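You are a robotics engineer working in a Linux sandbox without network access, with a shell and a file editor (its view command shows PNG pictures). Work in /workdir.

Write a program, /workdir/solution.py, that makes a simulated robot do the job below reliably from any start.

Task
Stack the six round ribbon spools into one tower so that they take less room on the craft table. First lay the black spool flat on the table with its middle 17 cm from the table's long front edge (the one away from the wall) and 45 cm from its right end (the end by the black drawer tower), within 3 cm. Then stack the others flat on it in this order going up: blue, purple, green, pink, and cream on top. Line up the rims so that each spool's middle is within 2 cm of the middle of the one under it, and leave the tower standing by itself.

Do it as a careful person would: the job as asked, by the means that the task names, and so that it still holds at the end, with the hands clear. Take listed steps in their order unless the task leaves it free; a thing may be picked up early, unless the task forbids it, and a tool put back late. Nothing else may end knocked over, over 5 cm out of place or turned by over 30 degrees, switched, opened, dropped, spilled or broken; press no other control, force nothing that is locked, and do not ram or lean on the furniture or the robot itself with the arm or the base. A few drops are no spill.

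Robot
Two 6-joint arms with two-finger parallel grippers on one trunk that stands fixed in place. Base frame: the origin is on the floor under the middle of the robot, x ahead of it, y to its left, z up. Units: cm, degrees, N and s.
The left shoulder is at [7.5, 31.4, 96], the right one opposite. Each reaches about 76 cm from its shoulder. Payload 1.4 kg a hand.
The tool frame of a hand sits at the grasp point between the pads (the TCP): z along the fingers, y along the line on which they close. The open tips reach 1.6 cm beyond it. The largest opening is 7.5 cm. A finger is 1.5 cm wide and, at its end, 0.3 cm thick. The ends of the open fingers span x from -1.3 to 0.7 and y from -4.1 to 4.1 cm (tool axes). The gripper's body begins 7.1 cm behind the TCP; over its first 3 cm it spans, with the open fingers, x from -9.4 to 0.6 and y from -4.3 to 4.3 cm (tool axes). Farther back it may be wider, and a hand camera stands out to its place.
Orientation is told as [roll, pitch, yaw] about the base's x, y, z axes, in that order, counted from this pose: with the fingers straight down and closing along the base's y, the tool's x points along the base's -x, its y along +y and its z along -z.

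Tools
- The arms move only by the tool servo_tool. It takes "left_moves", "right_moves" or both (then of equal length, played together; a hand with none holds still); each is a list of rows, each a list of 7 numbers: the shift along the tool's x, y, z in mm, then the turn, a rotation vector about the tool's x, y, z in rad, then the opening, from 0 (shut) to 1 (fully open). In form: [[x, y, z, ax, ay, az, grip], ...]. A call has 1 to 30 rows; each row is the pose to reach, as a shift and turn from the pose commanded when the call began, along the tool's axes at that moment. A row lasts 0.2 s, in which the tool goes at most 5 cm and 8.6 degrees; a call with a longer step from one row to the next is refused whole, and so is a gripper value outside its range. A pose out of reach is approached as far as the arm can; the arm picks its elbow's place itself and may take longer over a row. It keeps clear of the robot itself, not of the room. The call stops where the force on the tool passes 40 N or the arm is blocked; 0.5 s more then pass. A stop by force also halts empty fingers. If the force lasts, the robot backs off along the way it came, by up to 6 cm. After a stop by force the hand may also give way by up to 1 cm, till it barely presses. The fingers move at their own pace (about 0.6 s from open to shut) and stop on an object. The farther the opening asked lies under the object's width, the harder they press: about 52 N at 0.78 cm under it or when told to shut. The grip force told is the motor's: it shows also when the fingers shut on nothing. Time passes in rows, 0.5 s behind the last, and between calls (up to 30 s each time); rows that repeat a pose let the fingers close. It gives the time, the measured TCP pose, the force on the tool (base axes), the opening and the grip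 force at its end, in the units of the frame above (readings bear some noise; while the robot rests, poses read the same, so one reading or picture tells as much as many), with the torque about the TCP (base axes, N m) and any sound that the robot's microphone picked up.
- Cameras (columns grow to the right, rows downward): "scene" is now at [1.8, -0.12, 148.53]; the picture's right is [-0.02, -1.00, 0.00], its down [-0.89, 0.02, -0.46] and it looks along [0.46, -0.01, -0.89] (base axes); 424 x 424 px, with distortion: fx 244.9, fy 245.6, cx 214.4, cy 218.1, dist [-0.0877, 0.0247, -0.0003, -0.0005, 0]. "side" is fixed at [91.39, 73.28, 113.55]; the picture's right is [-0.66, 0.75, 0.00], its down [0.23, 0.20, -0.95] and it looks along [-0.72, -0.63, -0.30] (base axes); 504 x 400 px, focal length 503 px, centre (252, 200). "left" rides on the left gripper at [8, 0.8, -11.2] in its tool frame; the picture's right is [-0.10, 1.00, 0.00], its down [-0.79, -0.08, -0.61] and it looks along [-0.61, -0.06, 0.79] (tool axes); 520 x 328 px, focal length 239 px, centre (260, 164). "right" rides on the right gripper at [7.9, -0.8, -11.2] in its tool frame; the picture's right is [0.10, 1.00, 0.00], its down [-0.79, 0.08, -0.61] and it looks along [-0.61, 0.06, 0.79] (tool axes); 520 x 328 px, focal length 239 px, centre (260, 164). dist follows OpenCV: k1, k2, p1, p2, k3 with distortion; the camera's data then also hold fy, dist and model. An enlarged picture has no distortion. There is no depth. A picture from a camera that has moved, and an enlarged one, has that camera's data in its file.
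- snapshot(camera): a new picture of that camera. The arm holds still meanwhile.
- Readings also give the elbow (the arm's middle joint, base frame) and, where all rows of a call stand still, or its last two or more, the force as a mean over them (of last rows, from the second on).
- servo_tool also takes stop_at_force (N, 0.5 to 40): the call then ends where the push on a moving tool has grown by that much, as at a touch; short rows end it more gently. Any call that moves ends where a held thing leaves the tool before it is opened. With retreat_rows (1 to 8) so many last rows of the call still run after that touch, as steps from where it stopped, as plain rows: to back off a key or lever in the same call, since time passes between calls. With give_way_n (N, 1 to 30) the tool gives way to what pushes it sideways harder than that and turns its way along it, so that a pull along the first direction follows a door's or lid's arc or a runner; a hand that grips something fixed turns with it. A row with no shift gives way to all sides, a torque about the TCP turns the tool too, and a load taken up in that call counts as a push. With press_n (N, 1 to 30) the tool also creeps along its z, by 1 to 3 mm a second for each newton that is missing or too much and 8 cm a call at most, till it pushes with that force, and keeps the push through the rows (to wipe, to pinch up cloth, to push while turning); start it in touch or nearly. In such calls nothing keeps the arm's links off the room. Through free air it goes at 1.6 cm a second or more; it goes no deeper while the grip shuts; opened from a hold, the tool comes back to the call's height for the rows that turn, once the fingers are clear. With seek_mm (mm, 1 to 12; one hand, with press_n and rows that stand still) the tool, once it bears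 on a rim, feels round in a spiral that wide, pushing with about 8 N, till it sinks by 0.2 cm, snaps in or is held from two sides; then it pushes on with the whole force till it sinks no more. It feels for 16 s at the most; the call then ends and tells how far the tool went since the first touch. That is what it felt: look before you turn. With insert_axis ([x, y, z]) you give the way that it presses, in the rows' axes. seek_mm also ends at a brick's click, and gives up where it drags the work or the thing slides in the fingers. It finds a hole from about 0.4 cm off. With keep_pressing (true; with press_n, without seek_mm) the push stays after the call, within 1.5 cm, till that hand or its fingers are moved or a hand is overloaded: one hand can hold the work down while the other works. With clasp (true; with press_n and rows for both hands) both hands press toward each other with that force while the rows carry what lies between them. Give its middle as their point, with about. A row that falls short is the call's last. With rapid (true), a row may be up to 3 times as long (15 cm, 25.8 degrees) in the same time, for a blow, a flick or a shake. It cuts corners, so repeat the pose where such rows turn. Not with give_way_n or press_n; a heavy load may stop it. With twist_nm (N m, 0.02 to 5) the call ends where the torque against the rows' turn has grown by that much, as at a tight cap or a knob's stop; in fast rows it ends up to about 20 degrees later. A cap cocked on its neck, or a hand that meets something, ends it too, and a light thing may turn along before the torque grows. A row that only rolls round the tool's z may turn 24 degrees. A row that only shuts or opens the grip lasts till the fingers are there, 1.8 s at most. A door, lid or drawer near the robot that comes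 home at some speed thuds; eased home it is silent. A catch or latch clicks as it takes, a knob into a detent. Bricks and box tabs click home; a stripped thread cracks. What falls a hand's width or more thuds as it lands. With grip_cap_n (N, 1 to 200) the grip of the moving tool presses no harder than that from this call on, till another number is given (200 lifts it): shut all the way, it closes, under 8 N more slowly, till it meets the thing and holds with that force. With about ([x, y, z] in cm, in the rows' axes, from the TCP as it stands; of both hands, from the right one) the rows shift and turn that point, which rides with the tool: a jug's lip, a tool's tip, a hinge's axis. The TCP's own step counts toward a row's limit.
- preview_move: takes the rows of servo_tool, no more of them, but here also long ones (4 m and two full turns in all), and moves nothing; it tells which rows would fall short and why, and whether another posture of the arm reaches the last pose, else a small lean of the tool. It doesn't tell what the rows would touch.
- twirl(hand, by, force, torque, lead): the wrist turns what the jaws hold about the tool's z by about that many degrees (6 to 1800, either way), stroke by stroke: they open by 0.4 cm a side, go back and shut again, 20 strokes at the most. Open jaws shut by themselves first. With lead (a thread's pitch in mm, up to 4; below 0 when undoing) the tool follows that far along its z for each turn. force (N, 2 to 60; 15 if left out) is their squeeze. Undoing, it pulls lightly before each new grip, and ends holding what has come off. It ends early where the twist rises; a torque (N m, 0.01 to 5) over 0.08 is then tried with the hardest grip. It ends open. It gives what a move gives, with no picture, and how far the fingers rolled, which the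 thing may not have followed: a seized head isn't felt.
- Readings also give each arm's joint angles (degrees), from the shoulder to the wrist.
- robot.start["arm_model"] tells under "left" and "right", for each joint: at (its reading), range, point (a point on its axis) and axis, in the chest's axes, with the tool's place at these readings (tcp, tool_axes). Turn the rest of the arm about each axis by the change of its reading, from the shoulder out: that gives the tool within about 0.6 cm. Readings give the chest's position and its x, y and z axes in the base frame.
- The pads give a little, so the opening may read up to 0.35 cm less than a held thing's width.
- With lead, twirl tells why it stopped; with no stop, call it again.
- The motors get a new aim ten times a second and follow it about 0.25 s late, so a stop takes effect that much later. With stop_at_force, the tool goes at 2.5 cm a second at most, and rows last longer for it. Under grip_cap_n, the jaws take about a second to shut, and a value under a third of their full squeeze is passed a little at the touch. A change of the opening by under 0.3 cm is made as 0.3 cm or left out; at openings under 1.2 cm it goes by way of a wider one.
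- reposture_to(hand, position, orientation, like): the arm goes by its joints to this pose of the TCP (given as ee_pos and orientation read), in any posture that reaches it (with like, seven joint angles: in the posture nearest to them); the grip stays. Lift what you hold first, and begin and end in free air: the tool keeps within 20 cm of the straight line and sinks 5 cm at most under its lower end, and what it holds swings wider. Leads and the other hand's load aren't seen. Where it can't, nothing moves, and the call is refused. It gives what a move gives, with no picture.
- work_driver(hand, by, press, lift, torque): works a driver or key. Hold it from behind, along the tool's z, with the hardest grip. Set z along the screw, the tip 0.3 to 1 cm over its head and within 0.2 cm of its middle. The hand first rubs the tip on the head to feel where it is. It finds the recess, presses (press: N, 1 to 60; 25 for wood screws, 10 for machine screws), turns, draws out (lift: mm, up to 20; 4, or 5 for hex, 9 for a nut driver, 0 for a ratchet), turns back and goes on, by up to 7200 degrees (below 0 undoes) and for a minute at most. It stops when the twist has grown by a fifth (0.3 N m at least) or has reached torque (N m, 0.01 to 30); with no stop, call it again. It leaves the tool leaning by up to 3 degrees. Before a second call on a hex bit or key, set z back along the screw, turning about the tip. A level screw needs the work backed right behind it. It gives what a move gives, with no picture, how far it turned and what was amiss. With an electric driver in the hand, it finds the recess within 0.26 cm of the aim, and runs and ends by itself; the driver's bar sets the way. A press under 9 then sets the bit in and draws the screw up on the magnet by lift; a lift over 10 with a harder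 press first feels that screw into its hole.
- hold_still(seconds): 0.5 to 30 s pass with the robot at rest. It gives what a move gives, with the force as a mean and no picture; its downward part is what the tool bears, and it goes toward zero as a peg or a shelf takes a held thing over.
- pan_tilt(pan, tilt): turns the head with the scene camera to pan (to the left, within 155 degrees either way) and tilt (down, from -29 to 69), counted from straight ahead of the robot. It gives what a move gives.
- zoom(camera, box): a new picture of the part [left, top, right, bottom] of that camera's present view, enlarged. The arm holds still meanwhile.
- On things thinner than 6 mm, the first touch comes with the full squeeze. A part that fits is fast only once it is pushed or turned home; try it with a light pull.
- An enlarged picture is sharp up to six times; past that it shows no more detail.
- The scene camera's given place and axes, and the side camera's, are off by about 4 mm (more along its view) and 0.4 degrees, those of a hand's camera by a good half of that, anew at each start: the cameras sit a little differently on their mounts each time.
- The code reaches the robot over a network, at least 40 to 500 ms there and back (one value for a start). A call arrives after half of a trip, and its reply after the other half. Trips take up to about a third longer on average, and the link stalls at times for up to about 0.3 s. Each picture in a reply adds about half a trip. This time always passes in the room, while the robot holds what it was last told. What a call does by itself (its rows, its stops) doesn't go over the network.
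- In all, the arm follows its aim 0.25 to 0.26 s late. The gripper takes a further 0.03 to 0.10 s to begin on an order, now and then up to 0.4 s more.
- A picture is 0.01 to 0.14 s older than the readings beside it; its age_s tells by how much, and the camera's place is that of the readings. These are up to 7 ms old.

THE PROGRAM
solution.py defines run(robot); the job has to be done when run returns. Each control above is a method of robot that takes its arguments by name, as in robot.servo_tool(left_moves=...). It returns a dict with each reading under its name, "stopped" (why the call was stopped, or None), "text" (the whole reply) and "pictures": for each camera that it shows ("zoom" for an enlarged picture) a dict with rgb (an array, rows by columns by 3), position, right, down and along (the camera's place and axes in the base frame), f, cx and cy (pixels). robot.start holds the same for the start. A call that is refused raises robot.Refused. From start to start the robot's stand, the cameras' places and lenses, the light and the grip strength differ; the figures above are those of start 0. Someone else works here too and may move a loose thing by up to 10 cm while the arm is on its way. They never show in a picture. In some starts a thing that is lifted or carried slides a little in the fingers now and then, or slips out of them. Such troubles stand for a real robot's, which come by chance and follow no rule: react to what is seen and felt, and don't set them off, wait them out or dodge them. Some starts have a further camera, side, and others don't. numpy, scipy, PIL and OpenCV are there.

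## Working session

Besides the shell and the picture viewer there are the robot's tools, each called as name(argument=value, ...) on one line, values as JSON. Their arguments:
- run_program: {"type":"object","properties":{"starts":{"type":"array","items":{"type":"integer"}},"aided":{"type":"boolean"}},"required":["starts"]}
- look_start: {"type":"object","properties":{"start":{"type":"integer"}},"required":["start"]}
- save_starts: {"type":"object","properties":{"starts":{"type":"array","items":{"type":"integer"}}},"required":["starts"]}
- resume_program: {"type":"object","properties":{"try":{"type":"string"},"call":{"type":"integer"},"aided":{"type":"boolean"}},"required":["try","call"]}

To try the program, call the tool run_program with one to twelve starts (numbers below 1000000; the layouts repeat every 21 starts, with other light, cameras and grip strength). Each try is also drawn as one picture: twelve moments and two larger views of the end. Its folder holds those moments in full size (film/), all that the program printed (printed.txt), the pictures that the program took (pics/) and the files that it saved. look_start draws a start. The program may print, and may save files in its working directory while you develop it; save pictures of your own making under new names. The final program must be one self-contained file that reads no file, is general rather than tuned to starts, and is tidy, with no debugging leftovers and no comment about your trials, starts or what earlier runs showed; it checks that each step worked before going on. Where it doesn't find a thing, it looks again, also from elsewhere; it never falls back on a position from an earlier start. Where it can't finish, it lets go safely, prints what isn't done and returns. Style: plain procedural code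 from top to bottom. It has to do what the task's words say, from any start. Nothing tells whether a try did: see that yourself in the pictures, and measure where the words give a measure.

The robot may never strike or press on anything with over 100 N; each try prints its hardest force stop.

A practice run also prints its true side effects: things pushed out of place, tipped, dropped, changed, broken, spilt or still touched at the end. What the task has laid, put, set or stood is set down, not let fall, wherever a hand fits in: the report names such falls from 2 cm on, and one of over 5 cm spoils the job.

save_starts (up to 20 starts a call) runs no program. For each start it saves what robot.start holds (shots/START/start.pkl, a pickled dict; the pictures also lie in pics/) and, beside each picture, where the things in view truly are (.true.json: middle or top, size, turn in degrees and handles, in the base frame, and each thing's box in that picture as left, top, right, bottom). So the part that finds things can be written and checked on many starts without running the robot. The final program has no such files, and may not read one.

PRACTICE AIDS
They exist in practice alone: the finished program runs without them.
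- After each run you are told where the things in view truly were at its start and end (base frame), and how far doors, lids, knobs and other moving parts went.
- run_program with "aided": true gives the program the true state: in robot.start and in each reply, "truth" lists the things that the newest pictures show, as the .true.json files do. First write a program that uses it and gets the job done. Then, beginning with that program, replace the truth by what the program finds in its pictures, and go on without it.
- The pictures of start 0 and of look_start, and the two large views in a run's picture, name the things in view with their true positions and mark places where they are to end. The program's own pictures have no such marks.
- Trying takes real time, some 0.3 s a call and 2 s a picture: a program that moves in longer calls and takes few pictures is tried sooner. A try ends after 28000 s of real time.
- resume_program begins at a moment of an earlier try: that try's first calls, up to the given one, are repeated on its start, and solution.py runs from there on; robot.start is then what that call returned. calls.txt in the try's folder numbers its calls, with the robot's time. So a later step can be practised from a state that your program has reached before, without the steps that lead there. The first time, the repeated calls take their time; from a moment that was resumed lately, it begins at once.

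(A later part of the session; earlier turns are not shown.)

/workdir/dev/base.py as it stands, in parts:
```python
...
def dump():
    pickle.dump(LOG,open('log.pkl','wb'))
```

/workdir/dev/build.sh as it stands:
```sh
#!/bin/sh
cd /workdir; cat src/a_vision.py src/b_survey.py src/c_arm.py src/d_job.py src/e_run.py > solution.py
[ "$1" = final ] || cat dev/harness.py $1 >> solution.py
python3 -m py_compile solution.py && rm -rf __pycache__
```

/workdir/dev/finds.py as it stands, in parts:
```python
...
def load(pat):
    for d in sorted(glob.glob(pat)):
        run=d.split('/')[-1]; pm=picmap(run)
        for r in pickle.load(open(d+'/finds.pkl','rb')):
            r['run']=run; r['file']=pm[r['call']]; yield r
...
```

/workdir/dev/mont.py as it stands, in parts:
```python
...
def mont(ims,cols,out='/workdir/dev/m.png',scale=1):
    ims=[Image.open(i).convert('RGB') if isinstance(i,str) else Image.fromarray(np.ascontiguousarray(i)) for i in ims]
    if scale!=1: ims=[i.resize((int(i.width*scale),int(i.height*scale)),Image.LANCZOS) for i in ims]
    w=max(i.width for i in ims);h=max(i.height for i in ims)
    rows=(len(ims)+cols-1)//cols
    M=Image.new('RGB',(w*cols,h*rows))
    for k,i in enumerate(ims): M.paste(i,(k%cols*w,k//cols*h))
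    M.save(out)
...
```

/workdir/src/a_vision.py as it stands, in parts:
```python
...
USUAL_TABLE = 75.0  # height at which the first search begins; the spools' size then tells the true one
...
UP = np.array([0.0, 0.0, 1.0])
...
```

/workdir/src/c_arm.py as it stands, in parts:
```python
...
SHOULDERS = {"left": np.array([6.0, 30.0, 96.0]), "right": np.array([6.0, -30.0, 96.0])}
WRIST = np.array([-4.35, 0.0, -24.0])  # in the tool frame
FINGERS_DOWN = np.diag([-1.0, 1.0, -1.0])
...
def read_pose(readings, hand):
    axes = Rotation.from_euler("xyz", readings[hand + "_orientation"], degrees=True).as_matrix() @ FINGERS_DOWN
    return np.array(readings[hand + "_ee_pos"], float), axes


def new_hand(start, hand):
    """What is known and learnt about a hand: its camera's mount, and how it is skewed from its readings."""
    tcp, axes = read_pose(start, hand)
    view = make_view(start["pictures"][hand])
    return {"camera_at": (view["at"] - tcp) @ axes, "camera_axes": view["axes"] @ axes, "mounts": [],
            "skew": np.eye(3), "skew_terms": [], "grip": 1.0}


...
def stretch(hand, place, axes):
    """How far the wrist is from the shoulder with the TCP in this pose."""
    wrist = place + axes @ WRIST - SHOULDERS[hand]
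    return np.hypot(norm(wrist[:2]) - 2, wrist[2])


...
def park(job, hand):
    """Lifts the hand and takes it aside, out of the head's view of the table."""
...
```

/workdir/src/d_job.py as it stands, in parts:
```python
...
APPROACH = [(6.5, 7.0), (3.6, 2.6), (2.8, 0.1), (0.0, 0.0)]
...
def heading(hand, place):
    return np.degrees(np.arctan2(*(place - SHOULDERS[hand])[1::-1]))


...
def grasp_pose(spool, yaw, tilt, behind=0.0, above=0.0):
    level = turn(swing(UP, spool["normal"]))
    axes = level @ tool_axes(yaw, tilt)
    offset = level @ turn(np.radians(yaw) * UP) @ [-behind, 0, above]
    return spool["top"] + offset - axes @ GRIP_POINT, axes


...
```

run_program(starts=[1000,1001,1002,1003,1004,1005,1006,1007,1008,1009,1010,1011])

```text
start 1000: the program ran to its end; ended at 390 s after 280 calls; force stops 0; side effects: none; picture: runs/017_start1000/film.png
truly, at the start (base frame, cm): ribbon spool middle [47.0, 19.0, 75.9], turned -90.0 degrees; craft table front strip top [41.5, 50.0, 75.0], turned -90.0 degrees; ribbon spool middle [47.0, -5.0, 75.9], turned -90.0 degrees; ribbon spool middle [34.0, 7.0, 75.9], turned -90.0 degrees; ribbon spool middle [38.0, -17.0, 75.9], turned -90.0 degrees; ribbon spool middle [36.0, -5.0, 75.9], turned -90.0 degrees; ribbon spool middle [36.0, 19.0, 75.9], turned -90.0 degrees; bone folder middle [59.5, -8.3, 75.2], turned 82.0 degrees; pencil middle [57.5, -27.0, 75.4], turned -87.0 degrees; paper glue bottle middle [63.0, 5.0, 80.6], turned 80.0 degrees
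truly, at the end (base frame, cm): ribbon spool middle [44.6, 7.3, 75.9], turned -106.0 degrees; craft table front strip top [41.5, 50.0, 75.0], turned -90.0 degrees; ribbon spool middle [44.6, 7.3, 77.7], turned -81.0 degrees; ribbon spool middle [44.7, 7.5, 79.5], turned -82.0 degrees; ribbon spool middle [44.6, 7.5, 81.3], turned -57.0 degrees; ribbon spool middle [44.5, 7.6, 83.1], turned -71.0 degrees; ribbon spool middle [44.3, 7.6, 84.9], turned -101.0 degrees; pencil middle [57.5, -27.0, 75.4], turned -87.0 degrees
truly, parts that move: glue gun trigger slides from 0 (shut) to 12 (open) mm: -0 at the start, -0 to -0 on the way, -0 at the end
The tower stands.

start 1001: the program ran to its end; ended at 196 s after 160 calls; force stops 0; side effects: none; picture: runs/017_start1001/film.png
truly, at the start (base frame, cm): ribbon spool middle [52.0, 19.0, 75.9], turned -90.0 degrees; craft table front strip top [46.5, 50.0, 75.0], turned -90.0 degrees; ribbon spool middle [52.0, -5.0, 75.9], turned -90.0 degrees; ribbon spool middle [39.0, 7.0, 75.9], turned -90.0 degrees; ribbon spool middle [43.0, -17.0, 75.9], turned -90.0 degrees; ribbon spool middle [41.0, -5.0, 75.9], turned -90.0 degrees; ribbon spool middle [41.0, 19.0, 75.9], turned -90.0 degrees; paper glue bottle middle [68.0, 5.0, 80.6], turned 80.0 degrees; bone folder middle [64.5, -8.3, 75.2], turned 82.0 degrees; pencil middle [62.5, -27.0, 75.4], turned -87.0 degrees; ivory paper rosebud middle [75.6, 32.4, 75.7], turned -12.0 degrees; small pale pink paper rose middle [76.6, 29.9, 75.9], turned 89.0 degrees
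truly, at the end (base frame, cm): ribbon spool middle [49.3, 7.2, 75.9], turned -104.0 degrees; craft table front strip top [46.5, 50.0, 75.0], turned -90.0 degrees; ribbon spool middle [49.0, 7.3, 77.7], turned -80.0 degrees; ribbon spool middle [49.0, 7.4, 79.5], turned -84.0 degrees; ribbon spool middle [49.1, 7.8, 81.3], turned -68.0 degrees; ribbon spool middle [48.9, 8.0, 83.1], turned -73.0 degrees; ribbon spool middle [48.8, 8.0, 84.9], turned -99.0 degrees
truly, parts that move: glue gun switch slides from 0 (shut) to 7 (open) mm: 0 at the start, 0 to 0 on the way, 0 at the end
The tower stands.

start 1002: the program ran to its end; ended at 248 s after 159 calls; force stops 0; side effects: none; picture: runs/017_start1002/film.png
truly, at the start (base frame, cm): ribbon spool middle [47.0, 19.0, 75.9], turned -90.0 degrees; craft table front strip top [41.5, 50.0, 75.0], turned -90.0 degrees; ribbon spool middle [47.0, -5.0, 75.9], turned -90.0 degrees; ribbon spool middle [34.0, 7.0, 75.9], turned -90.0 degrees; ribbon spool middle [38.0, -17.0, 75.9], turned -90.0 degrees; ribbon spool middle [36.0, -5.0, 75.9], turned -90.0 degrees; ribbon spool middle [36.0, 19.0, 75.9], turned -90.0 degrees; bone folder middle [59.5, -8.3, 75.2], turned 82.0 degrees; pencil middle [57.5, -27.0, 75.4], turned -87.0 degrees; paper glue bottle middle [63.0, 5.0, 80.6], turned 80.0 degrees; eraser middle [70.0, -8.5, 75.6], turned -70.0 degrees; tacky glue bottle middle [72.0, 7.0, 81.5], turned 85.0 degrees; small pale pink paper rose middle [71.6, 29.9, 75.9], turned 89.0 degrees; ivory paper rosebud middle [70.6, 32.4, 75.7], turned -12.0 degrees; small pale pink paper rose middle [72.8, 32.8, 75.9], turned -120.0 degrees; small pale pink paper rose middle [75.0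, 28.8, 75.9], turned 96.0 degrees
truly, at the end (base frame, cm): ribbon spool middle [44.5, 6.9, 75.9], turned -106.0 degrees; craft table front strip top [41.5, 50.0, 75.0], turned -90.0 degrees; ribbon spool middle [44.6, 7.1, 77.7], turned -81.0 degrees; ribbon spool middle [44.7, 7.1, 79.5], turned -82.0 degrees; ribbon spool middle [44.9, 7.3, 81.3], turned -68.0 degrees; ribbon spool middle [44.9, 7.3, 83.1], turned -71.0 degrees; ribbon spool middle [44.9, 7.4, 84.9], turned -101.0 degrees; pencil middle [57.5, -27.0, 75.4], turned -87.0 degrees
The tower stands.

start 1003: the program ran to its end; ended at 201 s after 165 calls; force stops 0; side effects: none; picture: runs/017_start1003/film.png
truly, at the start (base frame, cm): ribbon spool middle [52.0, 19.0, 75.9], turned -90.0 degrees; craft table front strip top [46.5, 50.0, 75.0], turned -90.0 degrees; ribbon spool middle [52.0, -5.0, 75.9], turned -90.0 degrees; ribbon spool middle [39.0, 7.0, 75.9], turned -90.0 degrees; ribbon spool middle [43.0, -17.0, 75.9], turned -90.0 degrees; ribbon spool middle [41.0, -5.0, 75.9], turned -90.0 degrees; ribbon spool middle [41.0, 19.0, 75.9], turned -90.0 degrees; paper glue bottle middle [68.0, 5.0, 80.6], turned 80.0 degrees; bone folder middle [64.5, -8.3, 75.2], turned 82.0 degrees; pencil middle [62.5, -27.0, 75.4], turned -87.0 degrees; tacky glue bottle middle [77.0, 7.0, 81.5], turned 85.0 degrees
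truly, at the end (base frame, cm): ribbon spool middle [49.7, 7.2, 75.9], turned -106.0 degrees; craft table front strip top [46.5, 50.0, 75.0], turned -90.0 degrees; ribbon spool middle [49.9, 7.3, 77.7], turned -66.0 degrees; ribbon spool middle [49.7, 7.6, 79.5], turned -83.0 degrees; ribbon spool middle [49.7, 7.9, 81.3], turned -59.0 degrees; ribbon spool middle [49.4, 7.9, 83.1], turned -72.0 degrees; ribbon spool middle [49.2, 7.8, 84.9], turned -103.0 degrees
truly, parts that move: glue gun trigger slides from 0 (shut) to 12 (open) mm: -0 at the start, -0 to -0 on the way, -0 at the end
The tower stands.

start 1004: the program ran to its end; ended at 202 s after 156 calls; force stops 0; side effects: none; picture: runs/017_start1004/film.png
truly, at the start (base frame, cm): ribbon spool middle [52.0, 19.0, 75.9], turned -90.0 degrees; craft table front strip top [46.5, 50.0, 75.0], turned -90.0 degrees; ribbon spool middle [52.0, -5.0, 75.9], turned -90.0 degrees; ribbon spool middle [39.0, 7.0, 75.9], turned -90.0 degrees; ribbon spool middle [43.0, -17.0, 75.9], turned -90.0 degrees; ribbon spool middle [41.0, -5.0, 75.9], turned -90.0 degrees; ribbon spool middle [41.0, 19.0, 75.9], turned -90.0 degrees; pencil middle [62.5, -27.0, 75.4], turned -87.0 degrees; bone folder middle [64.5, -8.3, 75.2], turned 82.0 degrees; paper glue bottle middle [68.0, 5.0, 80.6], turned 80.0 degrees; ivory paper rosebud middle [75.6, 32.4, 75.7], turned -12.0 degrees; small pale pink paper rose middle [76.6, 29.9, 75.9], turned 89.0 degrees; small pale pink paper rose middle [77.8, 32.8, 75.9], turned -120.0 degrees; small pale pink paper rose middle [80.0, 28.8, 75.9], turned 96.0 degrees; tacky glue bottle middle [77.0, 7.0, 81.5], turned 85.0 degrees; small pale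 pink paper rose middle [79.7, 33.8, 76.4], turned 119.0 degrees
truly, at the end (base frame, cm): ribbon spool middle [49.7, 7.4, 75.9], turned -103.0 degrees; craft table front strip top [46.5, 50.0, 75.0], turned -90.0 degrees; ribbon spool middle [49.9, 7.5, 77.7], turned -80.0 degrees; ribbon spool middle [49.9, 7.7, 79.5], turned -82.0 degrees; ribbon spool middle [49.9, 7.8, 81.3], turned -68.0 degrees; ribbon spool middle [49.9, 8.0, 83.1], turned -72.0 degrees; ribbon spool middle [50.0, 8.0, 84.9], turned -100.0 degrees
truly, parts that move: glue gun trigger slides from 0 (shut) to 12 (open) mm: -0 at the start, -0 to -0 on the way, -0 at the end
The tower stands.

start 1005: the program ran to its end; ended at 201 s after 165 calls; force stops 0; side effects: none; picture: runs/017_start1005/film.png
truly, at the start (base frame, cm): ribbon spool middle [52.0, 19.0, 75.9], turned -90.0 degrees; craft table front strip top [46.5, 50.0, 75.0], turned -90.0 degrees; ribbon spool middle [52.0, -5.0, 75.9], turned -90.0 degrees; ribbon spool middle [39.0, 7.0, 75.9], turned -90.0 degrees; ribbon spool middle [43.0, -17.0, 75.9], turned -90.0 degrees; ribbon spool middle [41.0, -5.0, 75.9], turned -90.0 degrees; ribbon spool middle [41.0, 19.0, 75.9], turned -90.0 degrees; paper glue bottle middle [68.0, 5.0, 80.6], turned 80.0 degrees
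truly, at the end (base frame, cm): ribbon spool middle [49.6, 7.0, 75.9], turned -103.0 degrees; craft table front strip top [46.5, 50.0, 75.0], turned -90.0 degrees; ribbon spool middle [49.7, 7.1, 77.7], turned -81.0 degrees; ribbon spool middle [50.0, 7.2, 79.5], turned -81.0 degrees; ribbon spool middle [50.1, 7.3, 81.3], turned -69.0 degrees; ribbon spool middle [50.1, 7.6, 83.1], turned -77.0 degrees; ribbon spool middle [50.2, 7.5, 84.9], turned -104.0 degrees
truly, parts that move: glue gun switch slides from 0 (shut) to 7 (open) mm: 0 at the start, 0 to 0 on the way, 0 at the end
The tower stands.

start 1006: the program ran to its end; ended at 297 s after 193 calls; force stops 0; side effects: none; picture: runs/017_start1006/film.png
truly, at the start (base frame, cm): ribbon spool middle [52.0, 19.0, 75.9], turned -90.0 degrees; craft table front strip top [46.5, 50.0, 75.0], turned -90.0 degrees; ribbon spool middle [52.0, -5.0, 75.9], turned -90.0 degrees; ribbon spool middle [39.0, 7.0, 75.9], turned -90.0 degrees; ribbon spool middle [43.0, -17.0, 75.9], turned -90.0 degrees; ribbon spool middle [41.0, -5.0, 75.9], turned -90.0 degrees; ribbon spool middle [41.0, 19.0, 75.9], turned -90.0 degrees; bone folder middle [64.5, -8.3, 75.2], turned 82.0 degrees; pencil middle [62.5, -27.0, 75.4], turned -87.0 degrees
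truly, at the end (base frame, cm): ribbon spool middle [49.4, 7.5, 75.9], turned -93.0 degrees; craft table front strip top [46.5, 50.0, 75.0], turned -90.0 degrees; ribbon spool middle [49.4, 7.7, 77.7], turned -80.0 degrees; ribbon spool middle [49.8, 7.6, 79.5], turned -97.0 degrees; ribbon spool middle [49.7, 7.7, 81.3], turned -69.0 degrees; ribbon spool middle [49.8, 7.7, 83.1], turned -76.0 degrees; ribbon spool middle [49.8, 7.5, 84.9], turned -101.0 degrees
The tower stands.

start 1007: the program ran to its end; ended at 212 s after 158 calls; force stops 0; side effects: none; picture: runs/017_start1007/film.png
truly, at the start (base frame, cm): ribbon spool middle [52.0, 19.0, 75.9], turned -90.0 degrees; craft table front strip top [46.5, 50.0, 75.0], turned -90.0 degrees; ribbon spool middle [52.0, -5.0, 75.9], turned -90.0 degrees; ribbon spool middle [39.0, 7.0, 75.9], turned -90.0 degrees; ribbon spool middle [43.0, -17.0, 75.9], turned -90.0 degrees; ribbon spool middle [41.0, -5.0, 75.9], turned -90.0 degrees; ribbon spool middle [41.0, 19.0, 75.9], turned -90.0 degrees; rose picture panel middle [70.1, 60.0, 75.3], turned -165.0 degrees
truly, at the end (base frame, cm): ribbon spool middle [49.4, 7.5, 75.9], turned -105.0 degrees; craft table front strip top [46.5, 50.0, 75.0], turned -90.0 degrees; ribbon spool middle [49.2, 7.6, 77.7], turned -80.0 degrees; ribbon spool middle [49.1, 7.7, 79.5], turned -82.0 degrees; ribbon spool middle [49.2, 7.9, 81.3], turned -68.0 degrees; ribbon spool middle [49.1, 8.0, 83.1], turned -72.0 degrees; ribbon spool middle [49.0, 7.9, 84.9], turned -100.0 degrees
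truly, parts that move: glue gun trigger slides from 0 (shut) to 12 (open) mm: -0 at the start, -0 to -0 on the way, -0 at the end
The tower stands.

start 1008: the program ran to its end; ended at 228 s after 154 calls; force stops 0; side effects: none; picture: runs/017_start1008/film.png
truly, at the start (base frame, cm): ribbon spool middle [52.0, 24.0, 75.9], turned -90.0 degrees; craft table front strip top [46.5, 55.0, 75.0], turned -90.0 degrees; ribbon spool middle [52.0, 0.0, 75.9], turned -90.0 degrees; ribbon spool middle [39.0, 12.0, 75.9], turned -90.0 degrees; ribbon spool middle [43.0, -12.0, 75.9], turned -90.0 degrees; ribbon spool middle [41.0, 0.0, 75.9], turned -90.0 degrees; ribbon spool middle [41.0, 24.0, 75.9], turned -90.0 degrees; pencil middle [62.5, -22.0, 75.4], turned -87.0 degrees; bone folder middle [64.5, -3.3, 75.2], turned 82.0 degrees; paper glue bottle middle [68.0, 10.0, 80.6], turned 80.0 degrees
truly, at the end (base frame, cm): ribbon spool middle [50.8, 12.2, 75.9], turned -105.0 degrees; craft table front strip top [46.5, 55.0, 75.0], turned -90.0 degrees; ribbon spool middle [50.8, 12.2, 77.7], turned -78.0 degrees; ribbon spool middle [50.8, 12.3, 79.5], turned -84.0 degrees; ribbon spool middle [50.9, 12.4, 81.3], turned -64.0 degrees; ribbon spool middle [50.9, 12.6, 83.1], turned -72.0 degrees; ribbon spool middle [50.7, 12.7, 84.9], turned -103.0 degrees
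The tower stands.

start 1009: the program ran to its end; ended at 272 s after 175 calls; force stops 0; side effects: none; picture: runs/017_start1009/film.png
truly, at the start (base frame, cm): ribbon spool middle [47.0, 19.0, 75.9], turned -90.0 degrees; craft table front strip top [41.5, 50.0, 75.0], turned -90.0 degrees; ribbon spool middle [47.0, -5.0, 75.9], turned -90.0 degrees; ribbon spool middle [34.0, 7.0, 75.9], turned -90.0 degrees; ribbon spool middle [38.0, -17.0, 75.9], turned -90.0 degrees; ribbon spool middle [36.0, -5.0, 75.9], turned -90.0 degrees; ribbon spool middle [36.0, 19.0, 75.9], turned -90.0 degrees; bone folder middle [59.5, -8.3, 75.2], turned 82.0 degrees; pencil middle [57.5, -27.0, 75.4], turned -87.0 degrees
truly, at the end (base frame, cm): ribbon spool middle [44.7, 7.4, 75.9], turned -106.0 degrees; craft table front strip top [41.5, 50.0, 75.0], turned -90.0 degrees; ribbon spool middle [44.8, 7.5, 77.7], turned -81.0 degrees; ribbon spool middle [45.1, 7.5, 79.5], turned -102.0 degrees; ribbon spool middle [45.3, 7.6, 81.3], turned -68.0 degrees; ribbon spool middle [45.5, 7.6, 83.1], turned -71.0 degrees; ribbon spool middle [45.4, 7.5, 84.9], turned -100.0 degrees; pencil middle [57.5, -27.0, 75.4], turned -87.0 degrees
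truly, parts that move: glue gun trigger slides from 0 (shut) to 12 (open) mm: -0 at the start, -0 to -0 on the way, -0 at the end
The tower stands.

start 1010: the program ran to its end; ended at 194 s after 164 calls; force stops 0; side effects: none; picture: runs/017_start1010/film.png
truly, at the start (base frame, cm): ribbon spool middle [52.0, 19.0, 75.9], turned -90.0 degrees; craft table front strip top [46.5, 50.0, 75.0], turned -90.0 degrees; ribbon spool middle [52.0, -5.0, 75.9], turned -90.0 degrees; ribbon spool middle [39.0, 7.0, 75.9], turned -90.0 degrees; ribbon spool middle [43.0, -17.0, 75.9], turned -90.0 degrees; ribbon spool middle [41.0, -5.0, 75.9], turned -90.0 degrees; ribbon spool middle [41.0, 19.0, 75.9], turned -90.0 degrees; bone folder middle [64.5, -8.3, 75.2], turned 82.0 degrees; pencil middle [62.5, -27.0, 75.4], turned -87.0 degrees; paper glue bottle middle [68.0, 5.0, 80.6], turned 80.0 degrees; eraser middle [75.0, -8.5, 75.6], turned -70.0 degrees
truly, at the end (base frame, cm): ribbon spool middle [49.5, 7.2, 75.9], turned -105.0 degrees; craft table front strip top [46.5, 50.0, 75.0], turned -90.0 degrees; ribbon spool middle [49.6, 7.2, 77.7], turned -81.0 degrees; ribbon spool middle [49.7, 7.3, 79.5], turned -82.0 degrees; ribbon spool middle [49.8, 7.7, 81.3], turned -78.0 degrees; ribbon spool middle [49.8, 8.0, 83.1], turned -72.0 degrees; ribbon spool middle [49.7, 7.8, 84.9], turned -99.0 degrees
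truly, parts that move: glue gun switch slides from 0 (shut) to 7 (open) mm: 0 at the start, 0 to 0 on the way, 0 at the end
The tower stands.

start 1011: the program ran to its end; ended at 193 s after 158 calls; force stops 0; side effects: none; picture: runs/017_start1011/film.png
truly, at the start (base frame, cm): ribbon spool middle [52.0, 24.0, 75.9], turned -90.0 degrees; craft table front strip top [46.5, 55.0, 75.0], turned -90.0 degrees; ribbon spool middle [52.0, 0.0, 75.9], turned -90.0 degrees; ribbon spool middle [39.0, 12.0, 75.9], turned -90.0 degrees; ribbon spool middle [43.0, -12.0, 75.9], turned -90.0 degrees; ribbon spool middle [41.0, 0.0, 75.9], turned -90.0 degrees; ribbon spool middle [41.0, 24.0, 75.9], turned -90.0 degrees; bone folder middle [64.5, -3.3, 75.2], turned 82.0 degrees
truly, at the end (base frame, cm): ribbon spool middle [50.1, 12.4, 75.9], turned -102.0 degrees; craft table front strip top [46.5, 55.0, 75.0], turned -90.0 degrees; ribbon spool middle [50.3, 12.5, 77.7], turned -79.0 degrees; ribbon spool middle [50.4, 12.5, 79.5], turned -81.0 degrees; ribbon spool middle [50.4, 12.7, 81.3], turned -62.0 degrees; ribbon spool middle [50.4, 12.8, 83.1], turned -71.0 degrees; ribbon spool middle [50.2, 12.8, 84.9], turned -102.0 degrees
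The tower stands.
```

```bash
cd /workdir && head -c 1500 runs/017_start1000/calls.txt; echo; grep -il "left the tool\|thud\|stopped" runs/017_start*/calls.txt; ls runs/017_start1000 runs/017_start1000/film
```

```text
1 2.2 s servo_tool
2 5.1 s servo_tool
3 6.5 s pan_tilt
4 6.9 s snapshot
5 7.4 s zoom
6 8.7 s zoom
7 10.6 s zoom
8 12.2 s zoom
9 13.7 s zoom
10 15.2 s zoom
11 16.9 s zoom
12 18.8 s zoom
13 23.2 s servo_tool
14 23.6 s zoom
15 26.1 s servo_tool
16 27.1 s servo_tool
17 27.4 s zoom
18 29.2 s servo_tool
19 30.3 s servo_tool
20 31.3 s servo_tool
21 31.7 s zoom
22 33.5 s servo_tool
23 33.9 s zoom
24 35.8 s servo_tool
25 37.4 s servo_tool
26 38.7 s servo_tool
27 41.3 s servo_tool
28 42.4 s servo_tool
29 42.7 s zoom
30 44.9 s servo_tool
31 46.0 s servo_tool
32 47.0 s servo_tool
33 48.0 s servo_tool
34 49.1 s servo_tool
35 49.4 s zoom
36 50.8 s servo_tool
37 51.9 s servo_tool
38 53.1 s servo_tool
39 54.8 s servo_tool
40 58.4 s servo_tool
41 58.8 s zoom
42 60.1 s zoom
43 66.0 s servo_tool
44 66.3 s zoom
45 68.9 s servo_tool
46 70.0 s servo_tool
47 70.3 s zoom
48 72.2 s servo_tool
49 72.5 s zoom
50 74.6 s servo_tool
51 75.7 s servo_tool
52 76.0 s zoom
53 78.1 s servo_tool
54 79.7 s servo_tool
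55 81.0 s servo_tool
56 83.8 s servo_tool
57 84.9 s servo_tool
58 85.2 s zoom
59 87.4 s servo_tool
60 88.4 s servo_tool
61 88.8 s zoom
62 90.2 s servo_tool
63 91.7 s servo_tool
64 93.5 s servo_tool
65 97.2 s servo_tool
66 97.5 s zoom
67 98.6 s zoom
68 103.6 s servo_tool
69 104.0 s zoom
70 106.5 s servo_tool
71 107.5 s servo_tool
72 107.8 s zoom
73 109.7 s servo_tool
74 110.0 s zoom
75 111.8 s servo_tool
76 112.8 s servo_tool
77 113.2 s zoom
78 115.2 s servo_tool
79 116.6 s servo_tool
80 119.5 s servo
runs/017_start1000:
calls.txt
film
film.png
pics
printed.txt
solution.py

runs/017_start1000/film:
00_0s.png
01_19s.png
02_43s.png
03_58s.png
04_84s.png
05_110s.png
06_141s.png
07_175s.png
08_218s.png
09_256s.png
10_325s.png
11_390s.png
```

View /workdir/runs/017_start1000/film.png

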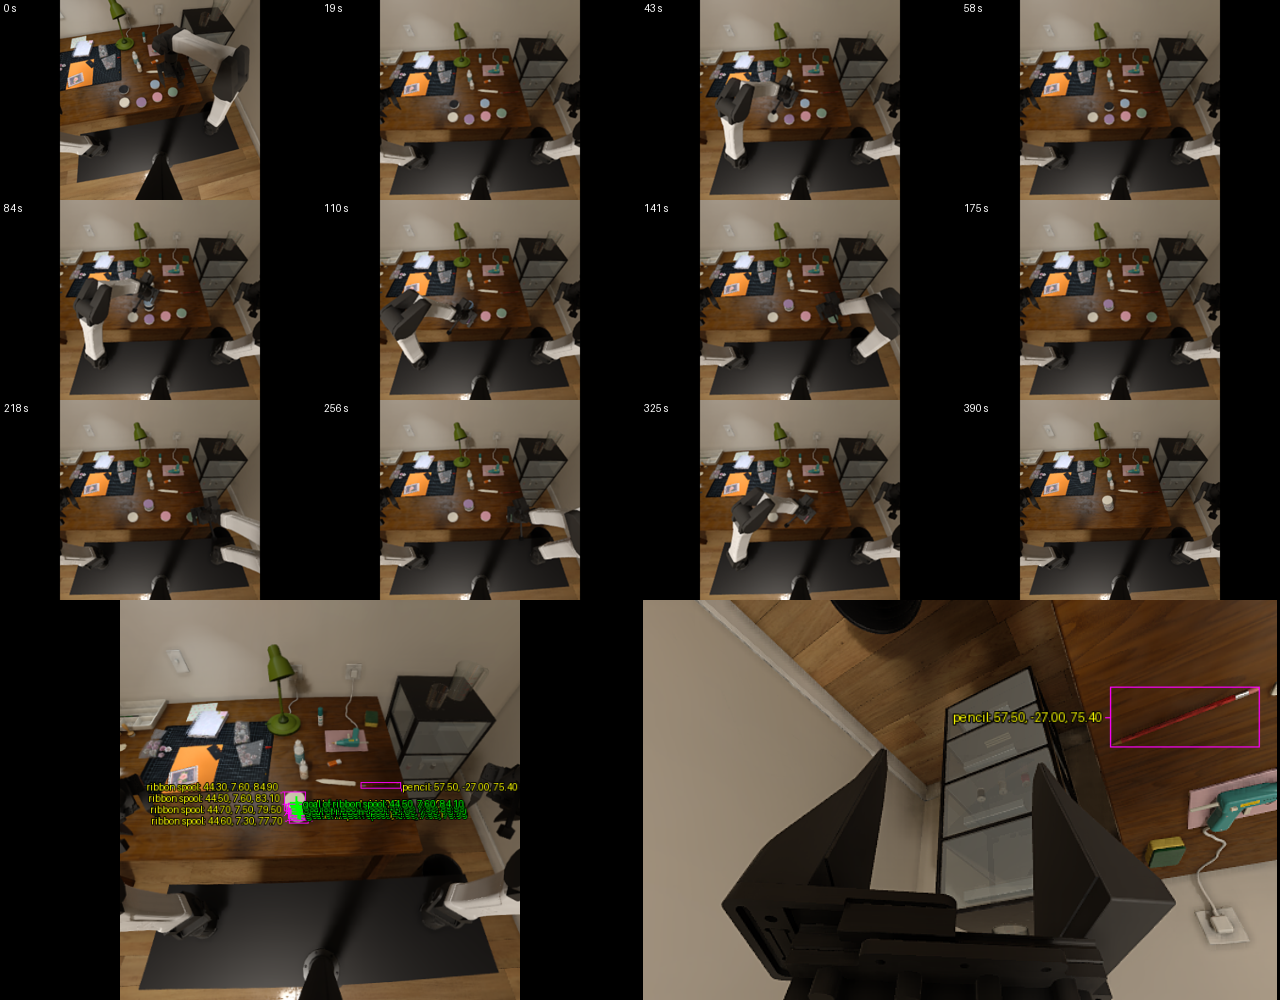

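```bash
cd /workdir && cp solution.py dev/final_v1.py && dev/build.sh
```

```text
(no output)
```

run_program(starts=[1000,1006,1009])

```text
start 1000: the program ran to its end; ended at 239 s after 155 calls; force stops 0; side effects: none; picture: runs/018_start1000/film.png
truly, at the start (base frame, cm): ribbon spool middle [47.0, 19.0, 75.9], turned -90.0 degrees; craft table front strip top [41.5, 50.0, 75.0], turned -90.0 degrees; ribbon spool middle [47.0, -5.0, 75.9], turned -90.0 degrees; ribbon spool middle [34.0, 7.0, 75.9], turned -90.0 degrees; ribbon spool middle [38.0, -17.0, 75.9], turned -90.0 degrees; ribbon spool middle [36.0, -5.0, 75.9], turned -90.0 degrees; ribbon spool middle [36.0, 19.0, 75.9], turned -90.0 degrees; bone folder middle [59.5, -8.3, 75.2], turned 82.0 degrees; pencil middle [57.5, -27.0, 75.4], turned -87.0 degrees; paper glue bottle middle [63.0, 5.0, 80.6], turned 80.0 degrees
truly, at the end (base frame, cm): ribbon spool middle [44.6, 7.3, 75.9], turned -108.0 degrees; craft table front strip top [41.5, 50.0, 75.0], turned -90.0 degrees; ribbon spool middle [44.8, 7.3, 77.7], turned -81.0 degrees; ribbon spool middle [44.9, 7.4, 79.5], turned -82.0 degrees; ribbon spool middle [45.0, 7.6, 81.3], turned -67.0 degrees; ribbon spool middle [44.9, 7.6, 83.1], turned -71.0 degrees; ribbon spool middle [44.8, 7.6, 84.9], turned -101.0 degrees; pencil middle [57.5, -27.0, 75.4], turned -87.0 degrees
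truly, parts that move: glue gun trigger slides from 0 (shut) to 12 (open) mm: -0 at the start, -0 to -0 on the way, -0 at the end
The tower stands.

start 1006: the program ran to its end; ended at 246 s after 162 calls; force stops 0; side effects: none; picture: runs/018_start1006/film.png
truly, at the start (base frame, cm): ribbon spool middle [52.0, 19.0, 75.9], turned -90.0 degrees; craft table front strip top [46.5, 50.0, 75.0], turned -90.0 degrees; ribbon spool middle [52.0, -5.0, 75.9], turned -90.0 degrees; ribbon spool middle [39.0, 7.0, 75.9], turned -90.0 degrees; ribbon spool middle [43.0, -17.0, 75.9], turned -90.0 degrees; ribbon spool middle [41.0, -5.0, 75.9], turned -90.0 degrees; ribbon spool middle [41.0, 19.0, 75.9], turned -90.0 degrees; bone folder middle [64.5, -8.3, 75.2], turned 82.0 degrees; pencil middle [62.5, -27.0, 75.4], turned -87.0 degrees
truly, at the end (base frame, cm): ribbon spool middle [49.6, 7.5, 75.9], turned -105.0 degrees; craft table front strip top [46.5, 50.0, 75.0], turned -90.0 degrees; ribbon spool middle [49.8, 7.6, 77.7], turned -81.0 degrees; ribbon spool middle [49.8, 8.1, 79.5], turned -82.0 degrees; ribbon spool middle [49.9, 8.1, 81.3], turned -71.0 degrees; ribbon spool middle [49.8, 8.3, 83.1], turned -72.0 degrees; ribbon spool middle [49.8, 8.2, 84.9], turned -100.0 degrees
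The tower stands.

start 1009: the program ran to its end; ended at 266 s after 169 calls; force stops 0; side effects: none; picture: runs/018_start1009/film.png
truly, at the start (base frame, cm): ribbon spool middle [47.0, 19.0, 75.9], turned -90.0 degrees; craft table front strip top [41.5, 50.0, 75.0], turned -90.0 degrees; ribbon spool middle [47.0, -5.0, 75.9], turned -90.0 degrees; ribbon spool middle [34.0, 7.0, 75.9], turned -90.0 degrees; ribbon spool middle [38.0, -17.0, 75.9], turned -90.0 degrees; ribbon spool middle [36.0, -5.0, 75.9], turned -90.0 degrees; ribbon spool middle [36.0, 19.0, 75.9], turned -90.0 degrees; bone folder middle [59.5, -8.3, 75.2], turned 82.0 degrees; pencil middle [57.5, -27.0, 75.4], turned -87.0 degrees
truly, at the end (base frame, cm): ribbon spool middle [44.8, 7.5, 75.9], turned -106.0 degrees; craft table front strip top [41.5, 50.0, 75.0], turned -90.0 degrees; ribbon spool middle [45.0, 7.4, 77.7], turned -81.0 degrees; ribbon spool middle [45.2, 7.3, 79.5], turned -100.0 degrees; ribbon spool middle [45.3, 7.5, 81.3], turned -68.0 degrees; ribbon spool middle [45.4, 7.4, 83.1], turned -71.0 degrees; ribbon spool middle [45.4, 7.5, 84.9], turned -100.0 degrees; pencil middle [57.5, -27.0, 75.4], turned -87.0 degrees
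truly, parts that move: glue gun trigger slides from 0 (shut) to 12 (open) mm: -0 at the start, -0 to -0 on the way, -0 at the end
The tower stands.
```

```bash
cd /workdir && sed -n 86,225p runs/017_start1000/calls.txt | awk '{printf "%s:%s%s ", $1, substr($4,1,1), ($4=="zoom"?"":"")}' ; echo; ls runs/017_start1000/pics | grep png | tr '\n' ' ' | cut -c1-1800; cat runs/017_start1000/pics/$(ls runs/017_start1000/pics | grep json | sed -n 50p); cat dev/mont.py
```

```text
86:s 87:s 88:s 89:s 90:z 91:z 92:s 93:z 94:s 95:z 96:s 97:s 98:z 99:z 100:s 101:z 102:s 103:s 104:s 105:s 106:s 107:z 108:s 109:s 110:s 111:s 112:s 113:z 114:s 115:s 116:s 117:s 118:z 119:z 120:s 121:z 122:s 123:s 124:s 125:s 126:s 127:z 128:s 129:s 130:s 131:s 132:s 133:z 134:s 135:s 136:s 137:s 138:s 139:z 140:s 141:s 142:s 143:s 144:s 145:z 146:s 147:s 148:s 149:s 150:s 151:z 152:s 153:s 154:s 155:s 156:s 157:s 158:s 159:z 160:z 161:s 162:z 163:s 164:s 165:s 166:s 167:s 168:z 169:s 170:s 171:s 172:s 173:s 174:z 175:s 176:s 177:s 178:s 179:s 180:z 181:s 182:s 183:s 184:s 185:s 186:z 187:s 188:s 189:s 190:s 191:s 192:z 193:s 194:s 195:s 196:s 197:s 198:s 199:s 200:z 201:z 202:s 203:z 204:s 205:s 206:z 207:s 208:s 209:s 210:z 211:s 212:s 213:z 214:s 215:s 216:s 217:s 218:s 219:z 220:s 221:s 222:z 223:s 224:s 225:s 
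000_left.png 000_right.png 000_scene.png 000_side.png 005_scene.png 006_zoom.png 007_zoom.png 008_zoom.png 009_zoom.png 011_zoom.png 012_zoom.png 013_zoom.png 014_zoom.png 017_zoom.png 021_zoom.png 026_zoom.png 028_zoom.png 035_zoom.png 043_zoom.png 051_zoom.png 052_zoom.png 055_zoom.png 058_zoom.png 061_zoom.png 064_zoom.png 072_zoom.png 075_zoom.png 082_zoom.png 083_zoom.png 086_zoom.png 089_zoom.png 092_zoom.png 095_zoom.png 101_zoom.png 104_zoom.png 111_zoom.png 112_zoom.png 114_zoom.png 117_zoom.png 120_zoom.png 121_zoom.png 124_zoom.png 131_zoom.png 137_zoom.png 144_zoom.png 145_zoom.png 147_zoom.png 154_zoom.png 160_zoom.png 167_zoom.png 173_zoom.png 180_zoom.png 189_zoom.png 190_zoom.png 192_zoom.png 199_zoom.png 205_zoom.png 212_zoom.png 218_zoom.png 225_zoom.png 233_zoom.png 234_zoom.png 237_zoom.png 240_zoom.png 244_zoom.png 247_zoom.png 254_zoom.png 257_zoom.png 263_zoom.png 264_zoom.png 266_zoom.png 269_zoom.png 274_zoom.png 276_zoom.png 282_zoom.png 286_zoom.png 292_zoom.png 293_zoom.png 295_zoom.png 299_zoom.png 301_zoom.png 304_zoom.png 309_zoom.png 312_zoom.png 319_zoom.png 320_zoom.png 
{"position": [17.77, -28.47, 86.92], "right": [-0.2824, 0.9591, -0.0206], "down": [0.3377, 0.1195, 0.9336], "along": [0.8978, 0.2567, -0.3577], "f": 478.7, "cx": 260.0, "cy": 238.0, "age_s": 0.017}import sys, numpy as np
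from PIL import Image
def mont(ims,cols,out='/workdir/dev/m.png',scale=1):
    ims=[Image.open(i).convert('RGB') if isinstance(i,str) else Image.fromarray(np.ascontiguousarray(i)) for i in ims]
    if scale!=1: ims=[i.resize((int(i.width*scale),int(i.height*scale)),Image.LANCZOS) for i in ims]
    w=max(i.width for i in ims);h=max(i.height for i in ims)
    rows=(len(ims)+cols-1)//cols
    M=Image.new('RGB',(w*cols,h*rows))
    for k,i in enumerate(ims): M.paste(i,(k%cols*w,k//cols*h))
    M.save(out)
if __name__=='__main__':
    mont(sys.argv[2:],int(sys.argv[1]))
```

```bash
cd /workdir/runs/017_start1000/pics && for n in 114 117 120 124 131 137 144 147 154 160 167 173 180 192 199 205 212 218 225 237 240 244; do echo -n "$n "; python3 -c "
import json,numpy as np;d=json.load(open('${n}_zoom.json'));print(d['position'],d['along'],d['right'])"; done; python3 - <<'E'
import sys; sys.path.insert(0,'/workdir/dev')
from mont import mont
mont([f'/workdir/runs/017_start1000/pics/{n:03d}_zoom.png' for n in (114,117,124,131,137,147,154,160,167,180,192,199,205,237,240,244)],4,scale=0.75)
E
```

```text
114 [20.99, -24.62, 90.51] [0.8229, 0.4041, -0.3995] [-0.4532, 0.8908, -0.0323]
117 [22.64, -23.71, 85.64] [0.8321, 0.4138, -0.3694] [-0.4551, 0.89, -0.0282]
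120 [2.35, -0.26, 149.08] [0.5288, -0.0196, -0.8485] [-0.037, -0.9993, 0.0]
124 [15.04, -30.29, 98.04] [0.9074, 0.1714, -0.3838] [-0.1878, 0.9822, -0.0053]
131 [15.02, -30.29, 98.02] [0.9071, 0.1715, -0.3843] [-0.1879, 0.9821, -0.0053]
137 [15.01, -30.29, 98.01] [0.907, 0.1715, -0.3847] [-0.188, 0.9821, -0.0052]
144 [2.35, -0.26, 149.08] [0.5288, -0.0196, -0.8485] [-0.037, -0.9993, 0.0]
147 [16.35, -28.89, 89.89] [0.8992, 0.2512, -0.3582] [-0.2761, 0.961, -0.0194]
154 [17.81, -28.47, 86.94] [0.8984, 0.2563, -0.3565] [-0.2819, 0.9592, -0.0207]
160 [17.79, -28.47, 86.93] [0.8981, 0.2565, -0.3571] [-0.2822, 0.9591, -0.0207]
167 [17.77, -28.47, 86.92] [0.8978, 0.2567, -0.3577] [-0.2824, 0.9591, -0.0206]
173 [17.76, -28.48, 86.87] [0.8972, 0.2575, -0.3589] [-0.2833, 0.9588, -0.0205]
180 [17.75, -28.48, 86.86] [0.8969, 0.2577, -0.3594] [-0.2836, 0.9587, -0.0205]
192 [15.83, -23.6, 90.0] [0.9323, -0.0076, -0.3615] [0.0031, 0.9999, -0.0135]
199 [17.0, -23.24, 87.14] [0.9284, -0.0088, -0.3714] [0.0037, 0.9999, -0.0145]
205 [16.99, -23.25, 87.13] [0.9282, -0.009, -0.372] [0.0038, 0.9999, -0.0147]
212 [17.03, -23.27, 86.96] [0.9273, -0.0101, -0.3741] [0.0046, 0.9999, -0.0155]
218 [17.02, -23.28, 86.96] [0.9272, -0.0102, -0.3744] [0.0048, 0.9999, -0.0156]
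225 [17.02, -23.28, 86.95] [0.9271, -0.0104, -0.3746] [0.0049, 0.9999, -0.0156]
237 [26.11, -6.05, 88.76] [0.4049, -0.8844, -0.2325] [0.9111, 0.4116, 0.021]
240 [26.7, -9.4, 83.71] [0.3978, -0.8915, -0.2168] [0.9153, 0.4019, 0.0264]
244 [27.11, -9.82, 81.81] [0.4032, -0.8818, -0.2446] [0.9118, 0.4099, 0.0252]
```

View /workdir/dev/m.png

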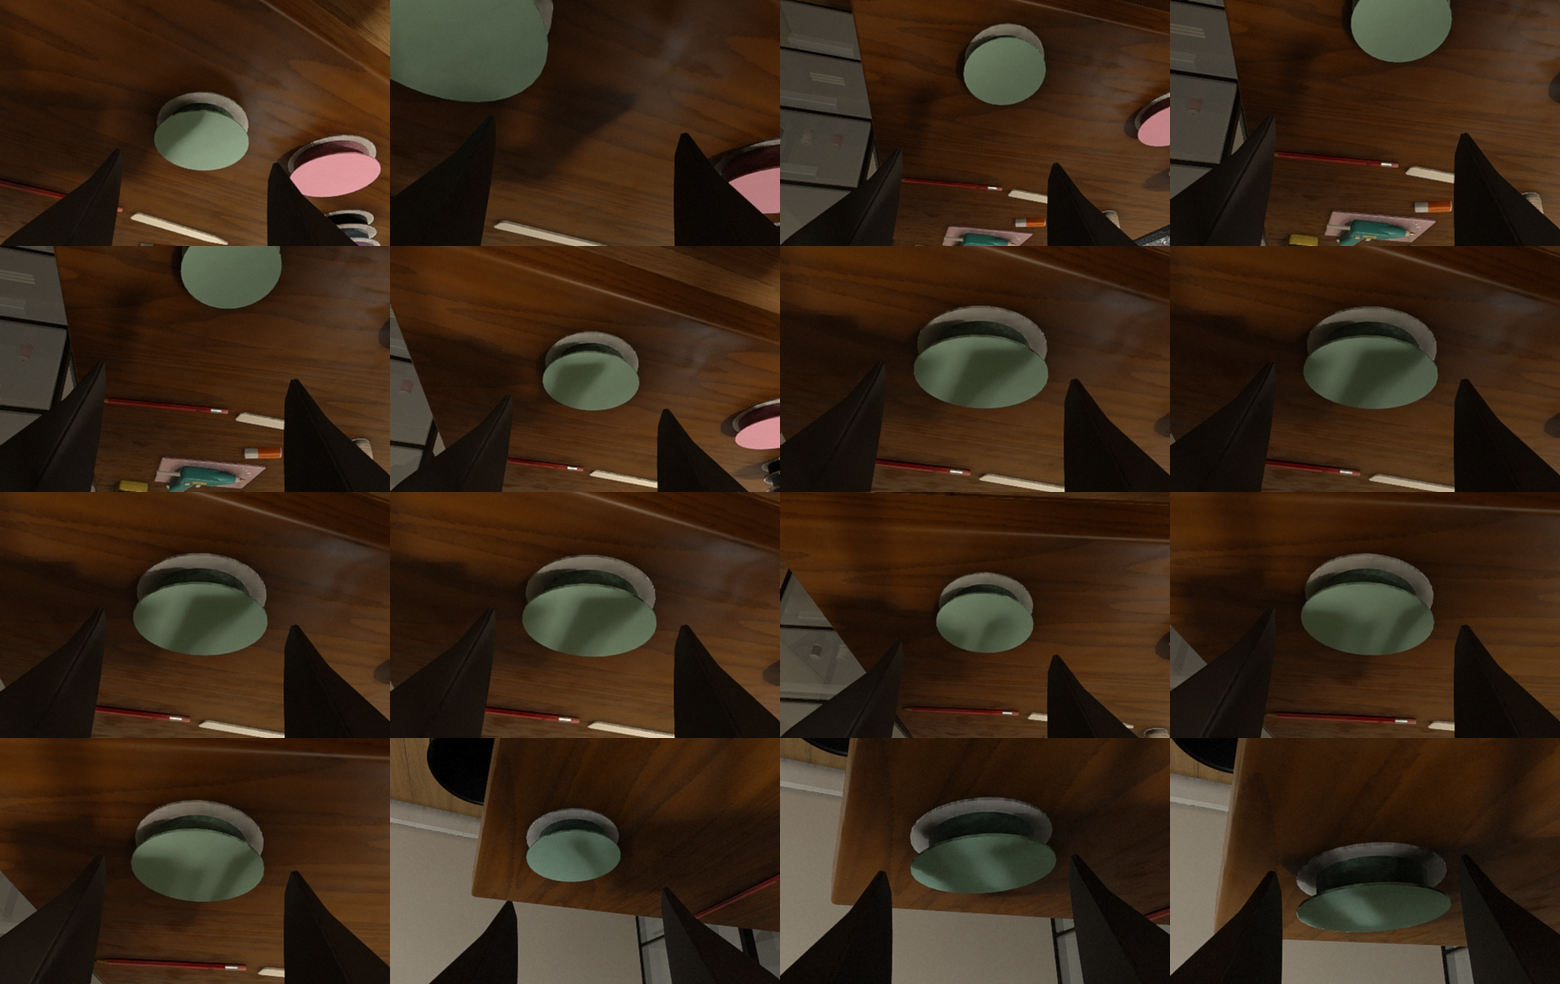

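```bash
cd /workdir && python3 - <<'E'
import pickle,json,glob,re,numpy as np
np.set_printoptions(precision=2,suppress=True,linewidth=200)
s=pickle.load(open('shots/0/start.pkl','rb'))
for h in ('right',):
    m=s['arm_model'][h]
    print(json.dumps(m,default=str)[:1800])
exec(open('src/a_vision.py').read()); exec(open('src/c_arm.py').read())
rows=[]
for f in glob.glob('runs/01[3-8]*/trace.txt'):
    for l in open(f):
        m=re.search(r'#\d+ [\d.]+ ([lr]) .*pos=(\[.*?\]) ori=(\[.*?\]).*q4=([-\d.]+)',l)
        if m:
            h='left' if m[1]=='l' else 'right'
            p,a=read_pose({h+'_ee_pos':eval(m[2]),h+'_orientation':eval(m[3])},h)
            rows.append((stretch(h,p,a),float(m[4])))
rows=np.array(rows); print(len(rows))
for lo in range(14,54,2):
    k=(rows[:,0]>=lo)&(rows[:,0]<lo+2)
    if k.any(): print(lo,k.sum(),rows[k,1].min(),rows[k,1].max())
st=new_hand(s,'right')
for n in (114,117,124,147,154,180,192,199,225):
    d=json.load(open(f'runs/017_start1000/pics/{n}_zoom.json'))
    A=np.array([d['right'],d['down'],d['along']]); u,_,vt=np.linalg.svd(A.T@st['camera_axes']); R=u@vt
    tcp=np.array(d['position'])-R@st['camera_at']
    print(n,tcp,Rotation.from_matrix(R@FINGERS_DOWN).as_euler('xyz',degrees=True),'wrist',tcp+R@WRIST-SHOULDERS['right'],round(stretch('right',tcp,R),1))
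E
```

```text
{"at": [41.4, 11.38, 0.0, 87.56, 80.88, 90.22, 41.25], "range": [[-148.0, 173.0], [-88.0, 118.0], [0.0, 0.0], [2.0, 175.0], [-88.0, 88.0], [2.0, 178.0], [-118.0, 118.0]], "point": [[6.0, -30.0, -4.09], [7.5, -28.68, 0.0], [7.5, -28.68, 0.0], [11.41, -25.23, 25.88], [30.26, -8.61, 28.0], [33.24, -5.98, 20.61], [30.3, -8.6, 17.07]], "axis": [[0.0, 0.0, 1.0], [-0.6613, 0.7501, 0.0], [0.0, 0.0, 0.0], [-0.6613, 0.7501, 0.0], [-0.6613, 0.7501, 0.0], [-0.7501, -0.6613, -0.0032], [0.0049, -0.0008, -1.0]], "slides": [false, false, false, false, false, false, false], "tcp": [25.96, -8.62, 3.95], "tool_axes": [[-1.0, -0.0026, -0.0049], [-0.0026, 1.0, -0.0008], [0.0049, -0.0008, -1.0]]}
5295
18 11 148.2 151.2
20 62 143.4 148.1
22 99 138.3 143.3
24 228 133.3 138.3
26 184 128.0 133.4
28 220 122.7 128.0
30 192 117.1 122.8
32 177 111.2 117.8
34 357 105.2 111.3
36 805 98.8 105.3
38 674 92.0 99.2
40 677 84.7 92.1
42 681 76.6 84.7
44 413 67.6 76.9
46 393 56.8 67.6
48 113 42.5 58.1
50 9 39.8 43.0
114 [ 32.13 -19.15  84.44] [  0.96 -28.73  21.52] wrist [19.1   7.65 11.58] 21.9
117 [ 33.92 -18.1   79.98] [  1.44 -30.57  21.45] wrist [20.27  8.25  6.85] 21.0
124 [ 27.33 -27.95  92.19] [  2.84 -29.55   4.48] wrist [13.41  0.24 19.18] 22.3
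147 [ 28.55 -25.47  84.38] [  2.11 -31.2   10.08] wrist [14.13  2.14 11.15] 16.6
154 [ 30.   -24.98  81.45] [  2.03 -31.31  10.47] wrist [15.55  2.59  8.21] 16.0
180 [ 29.92 -24.98  81.34] [  2.02 -31.14  10.57] wrist [15.54  2.6   8.12] 16.0
192 [ 28.48 -23.69  84.45] [  2.48 -30.97  -6.32] wrist [13.81  6.23 11.25] 17.3
199 [ 29.59 -23.35  81.45] [  2.33 -30.37  -6.29] wrist [15.16  6.6   8.34] 16.8
225 [ 29.59 -23.41  81.22] [  2.23 -30.18  -6.32] wrist [15.24  6.57  8.14] 16.7
```

```bash
cd /workdir && cat > dev/exp4.py <<'E'


import pickle
def run(robot):
    job = {"robot": robot, "readings": robot.start, "aim": None, "cast": np.zeros(3), "table": USUAL_TABLE, "spools": {}, "failed": []}
    for hand in SHOULDERS:
        job[hand] = new_hand(robot.start, hand)
        park(job, hand)
    out=[]
    hand='right'
    tcp,ra=read_pose(job["readings"],hand)
    for x,y in ((34,-24),(31,-24),(31,-17),(36,-28),(31,-10)):
      for tilt in (12,20,28,36):
        for off in (-30,0,30):
            spool={'top':np.array([x,y,76.8]),'normal':UP}
            yaw=heading(hand,spool['top'])+off
            poses=[grasp_pose(spool,yaw,tilt,*s) for s in APPROACH]
            poses=[(np.r_[poses[0][0][:2],91],poses[0][1])]+poses
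            rows=[[*map(float,np.r_[(p-tcp)@ra*10,Rotation.from_matrix(ra.T@a).as_rotvec()]),1.0] for p,a in poses]
            r=robot.preview_move(right_moves=rows)
            out.append((x,y,tilt,off,poses,{k:v for k,v in r.items() if k!='pictures'}))
    pickle.dump((out,job[hand]['camera_at']),open('prev.pkl','wb'))
    print(out[6][-1])
E
cat src/a_vision.py src/b_survey.py src/c_arm.py src/d_job.py src/e_run.py dev/exp4.py > solution.py
```

```text
(no output)
```

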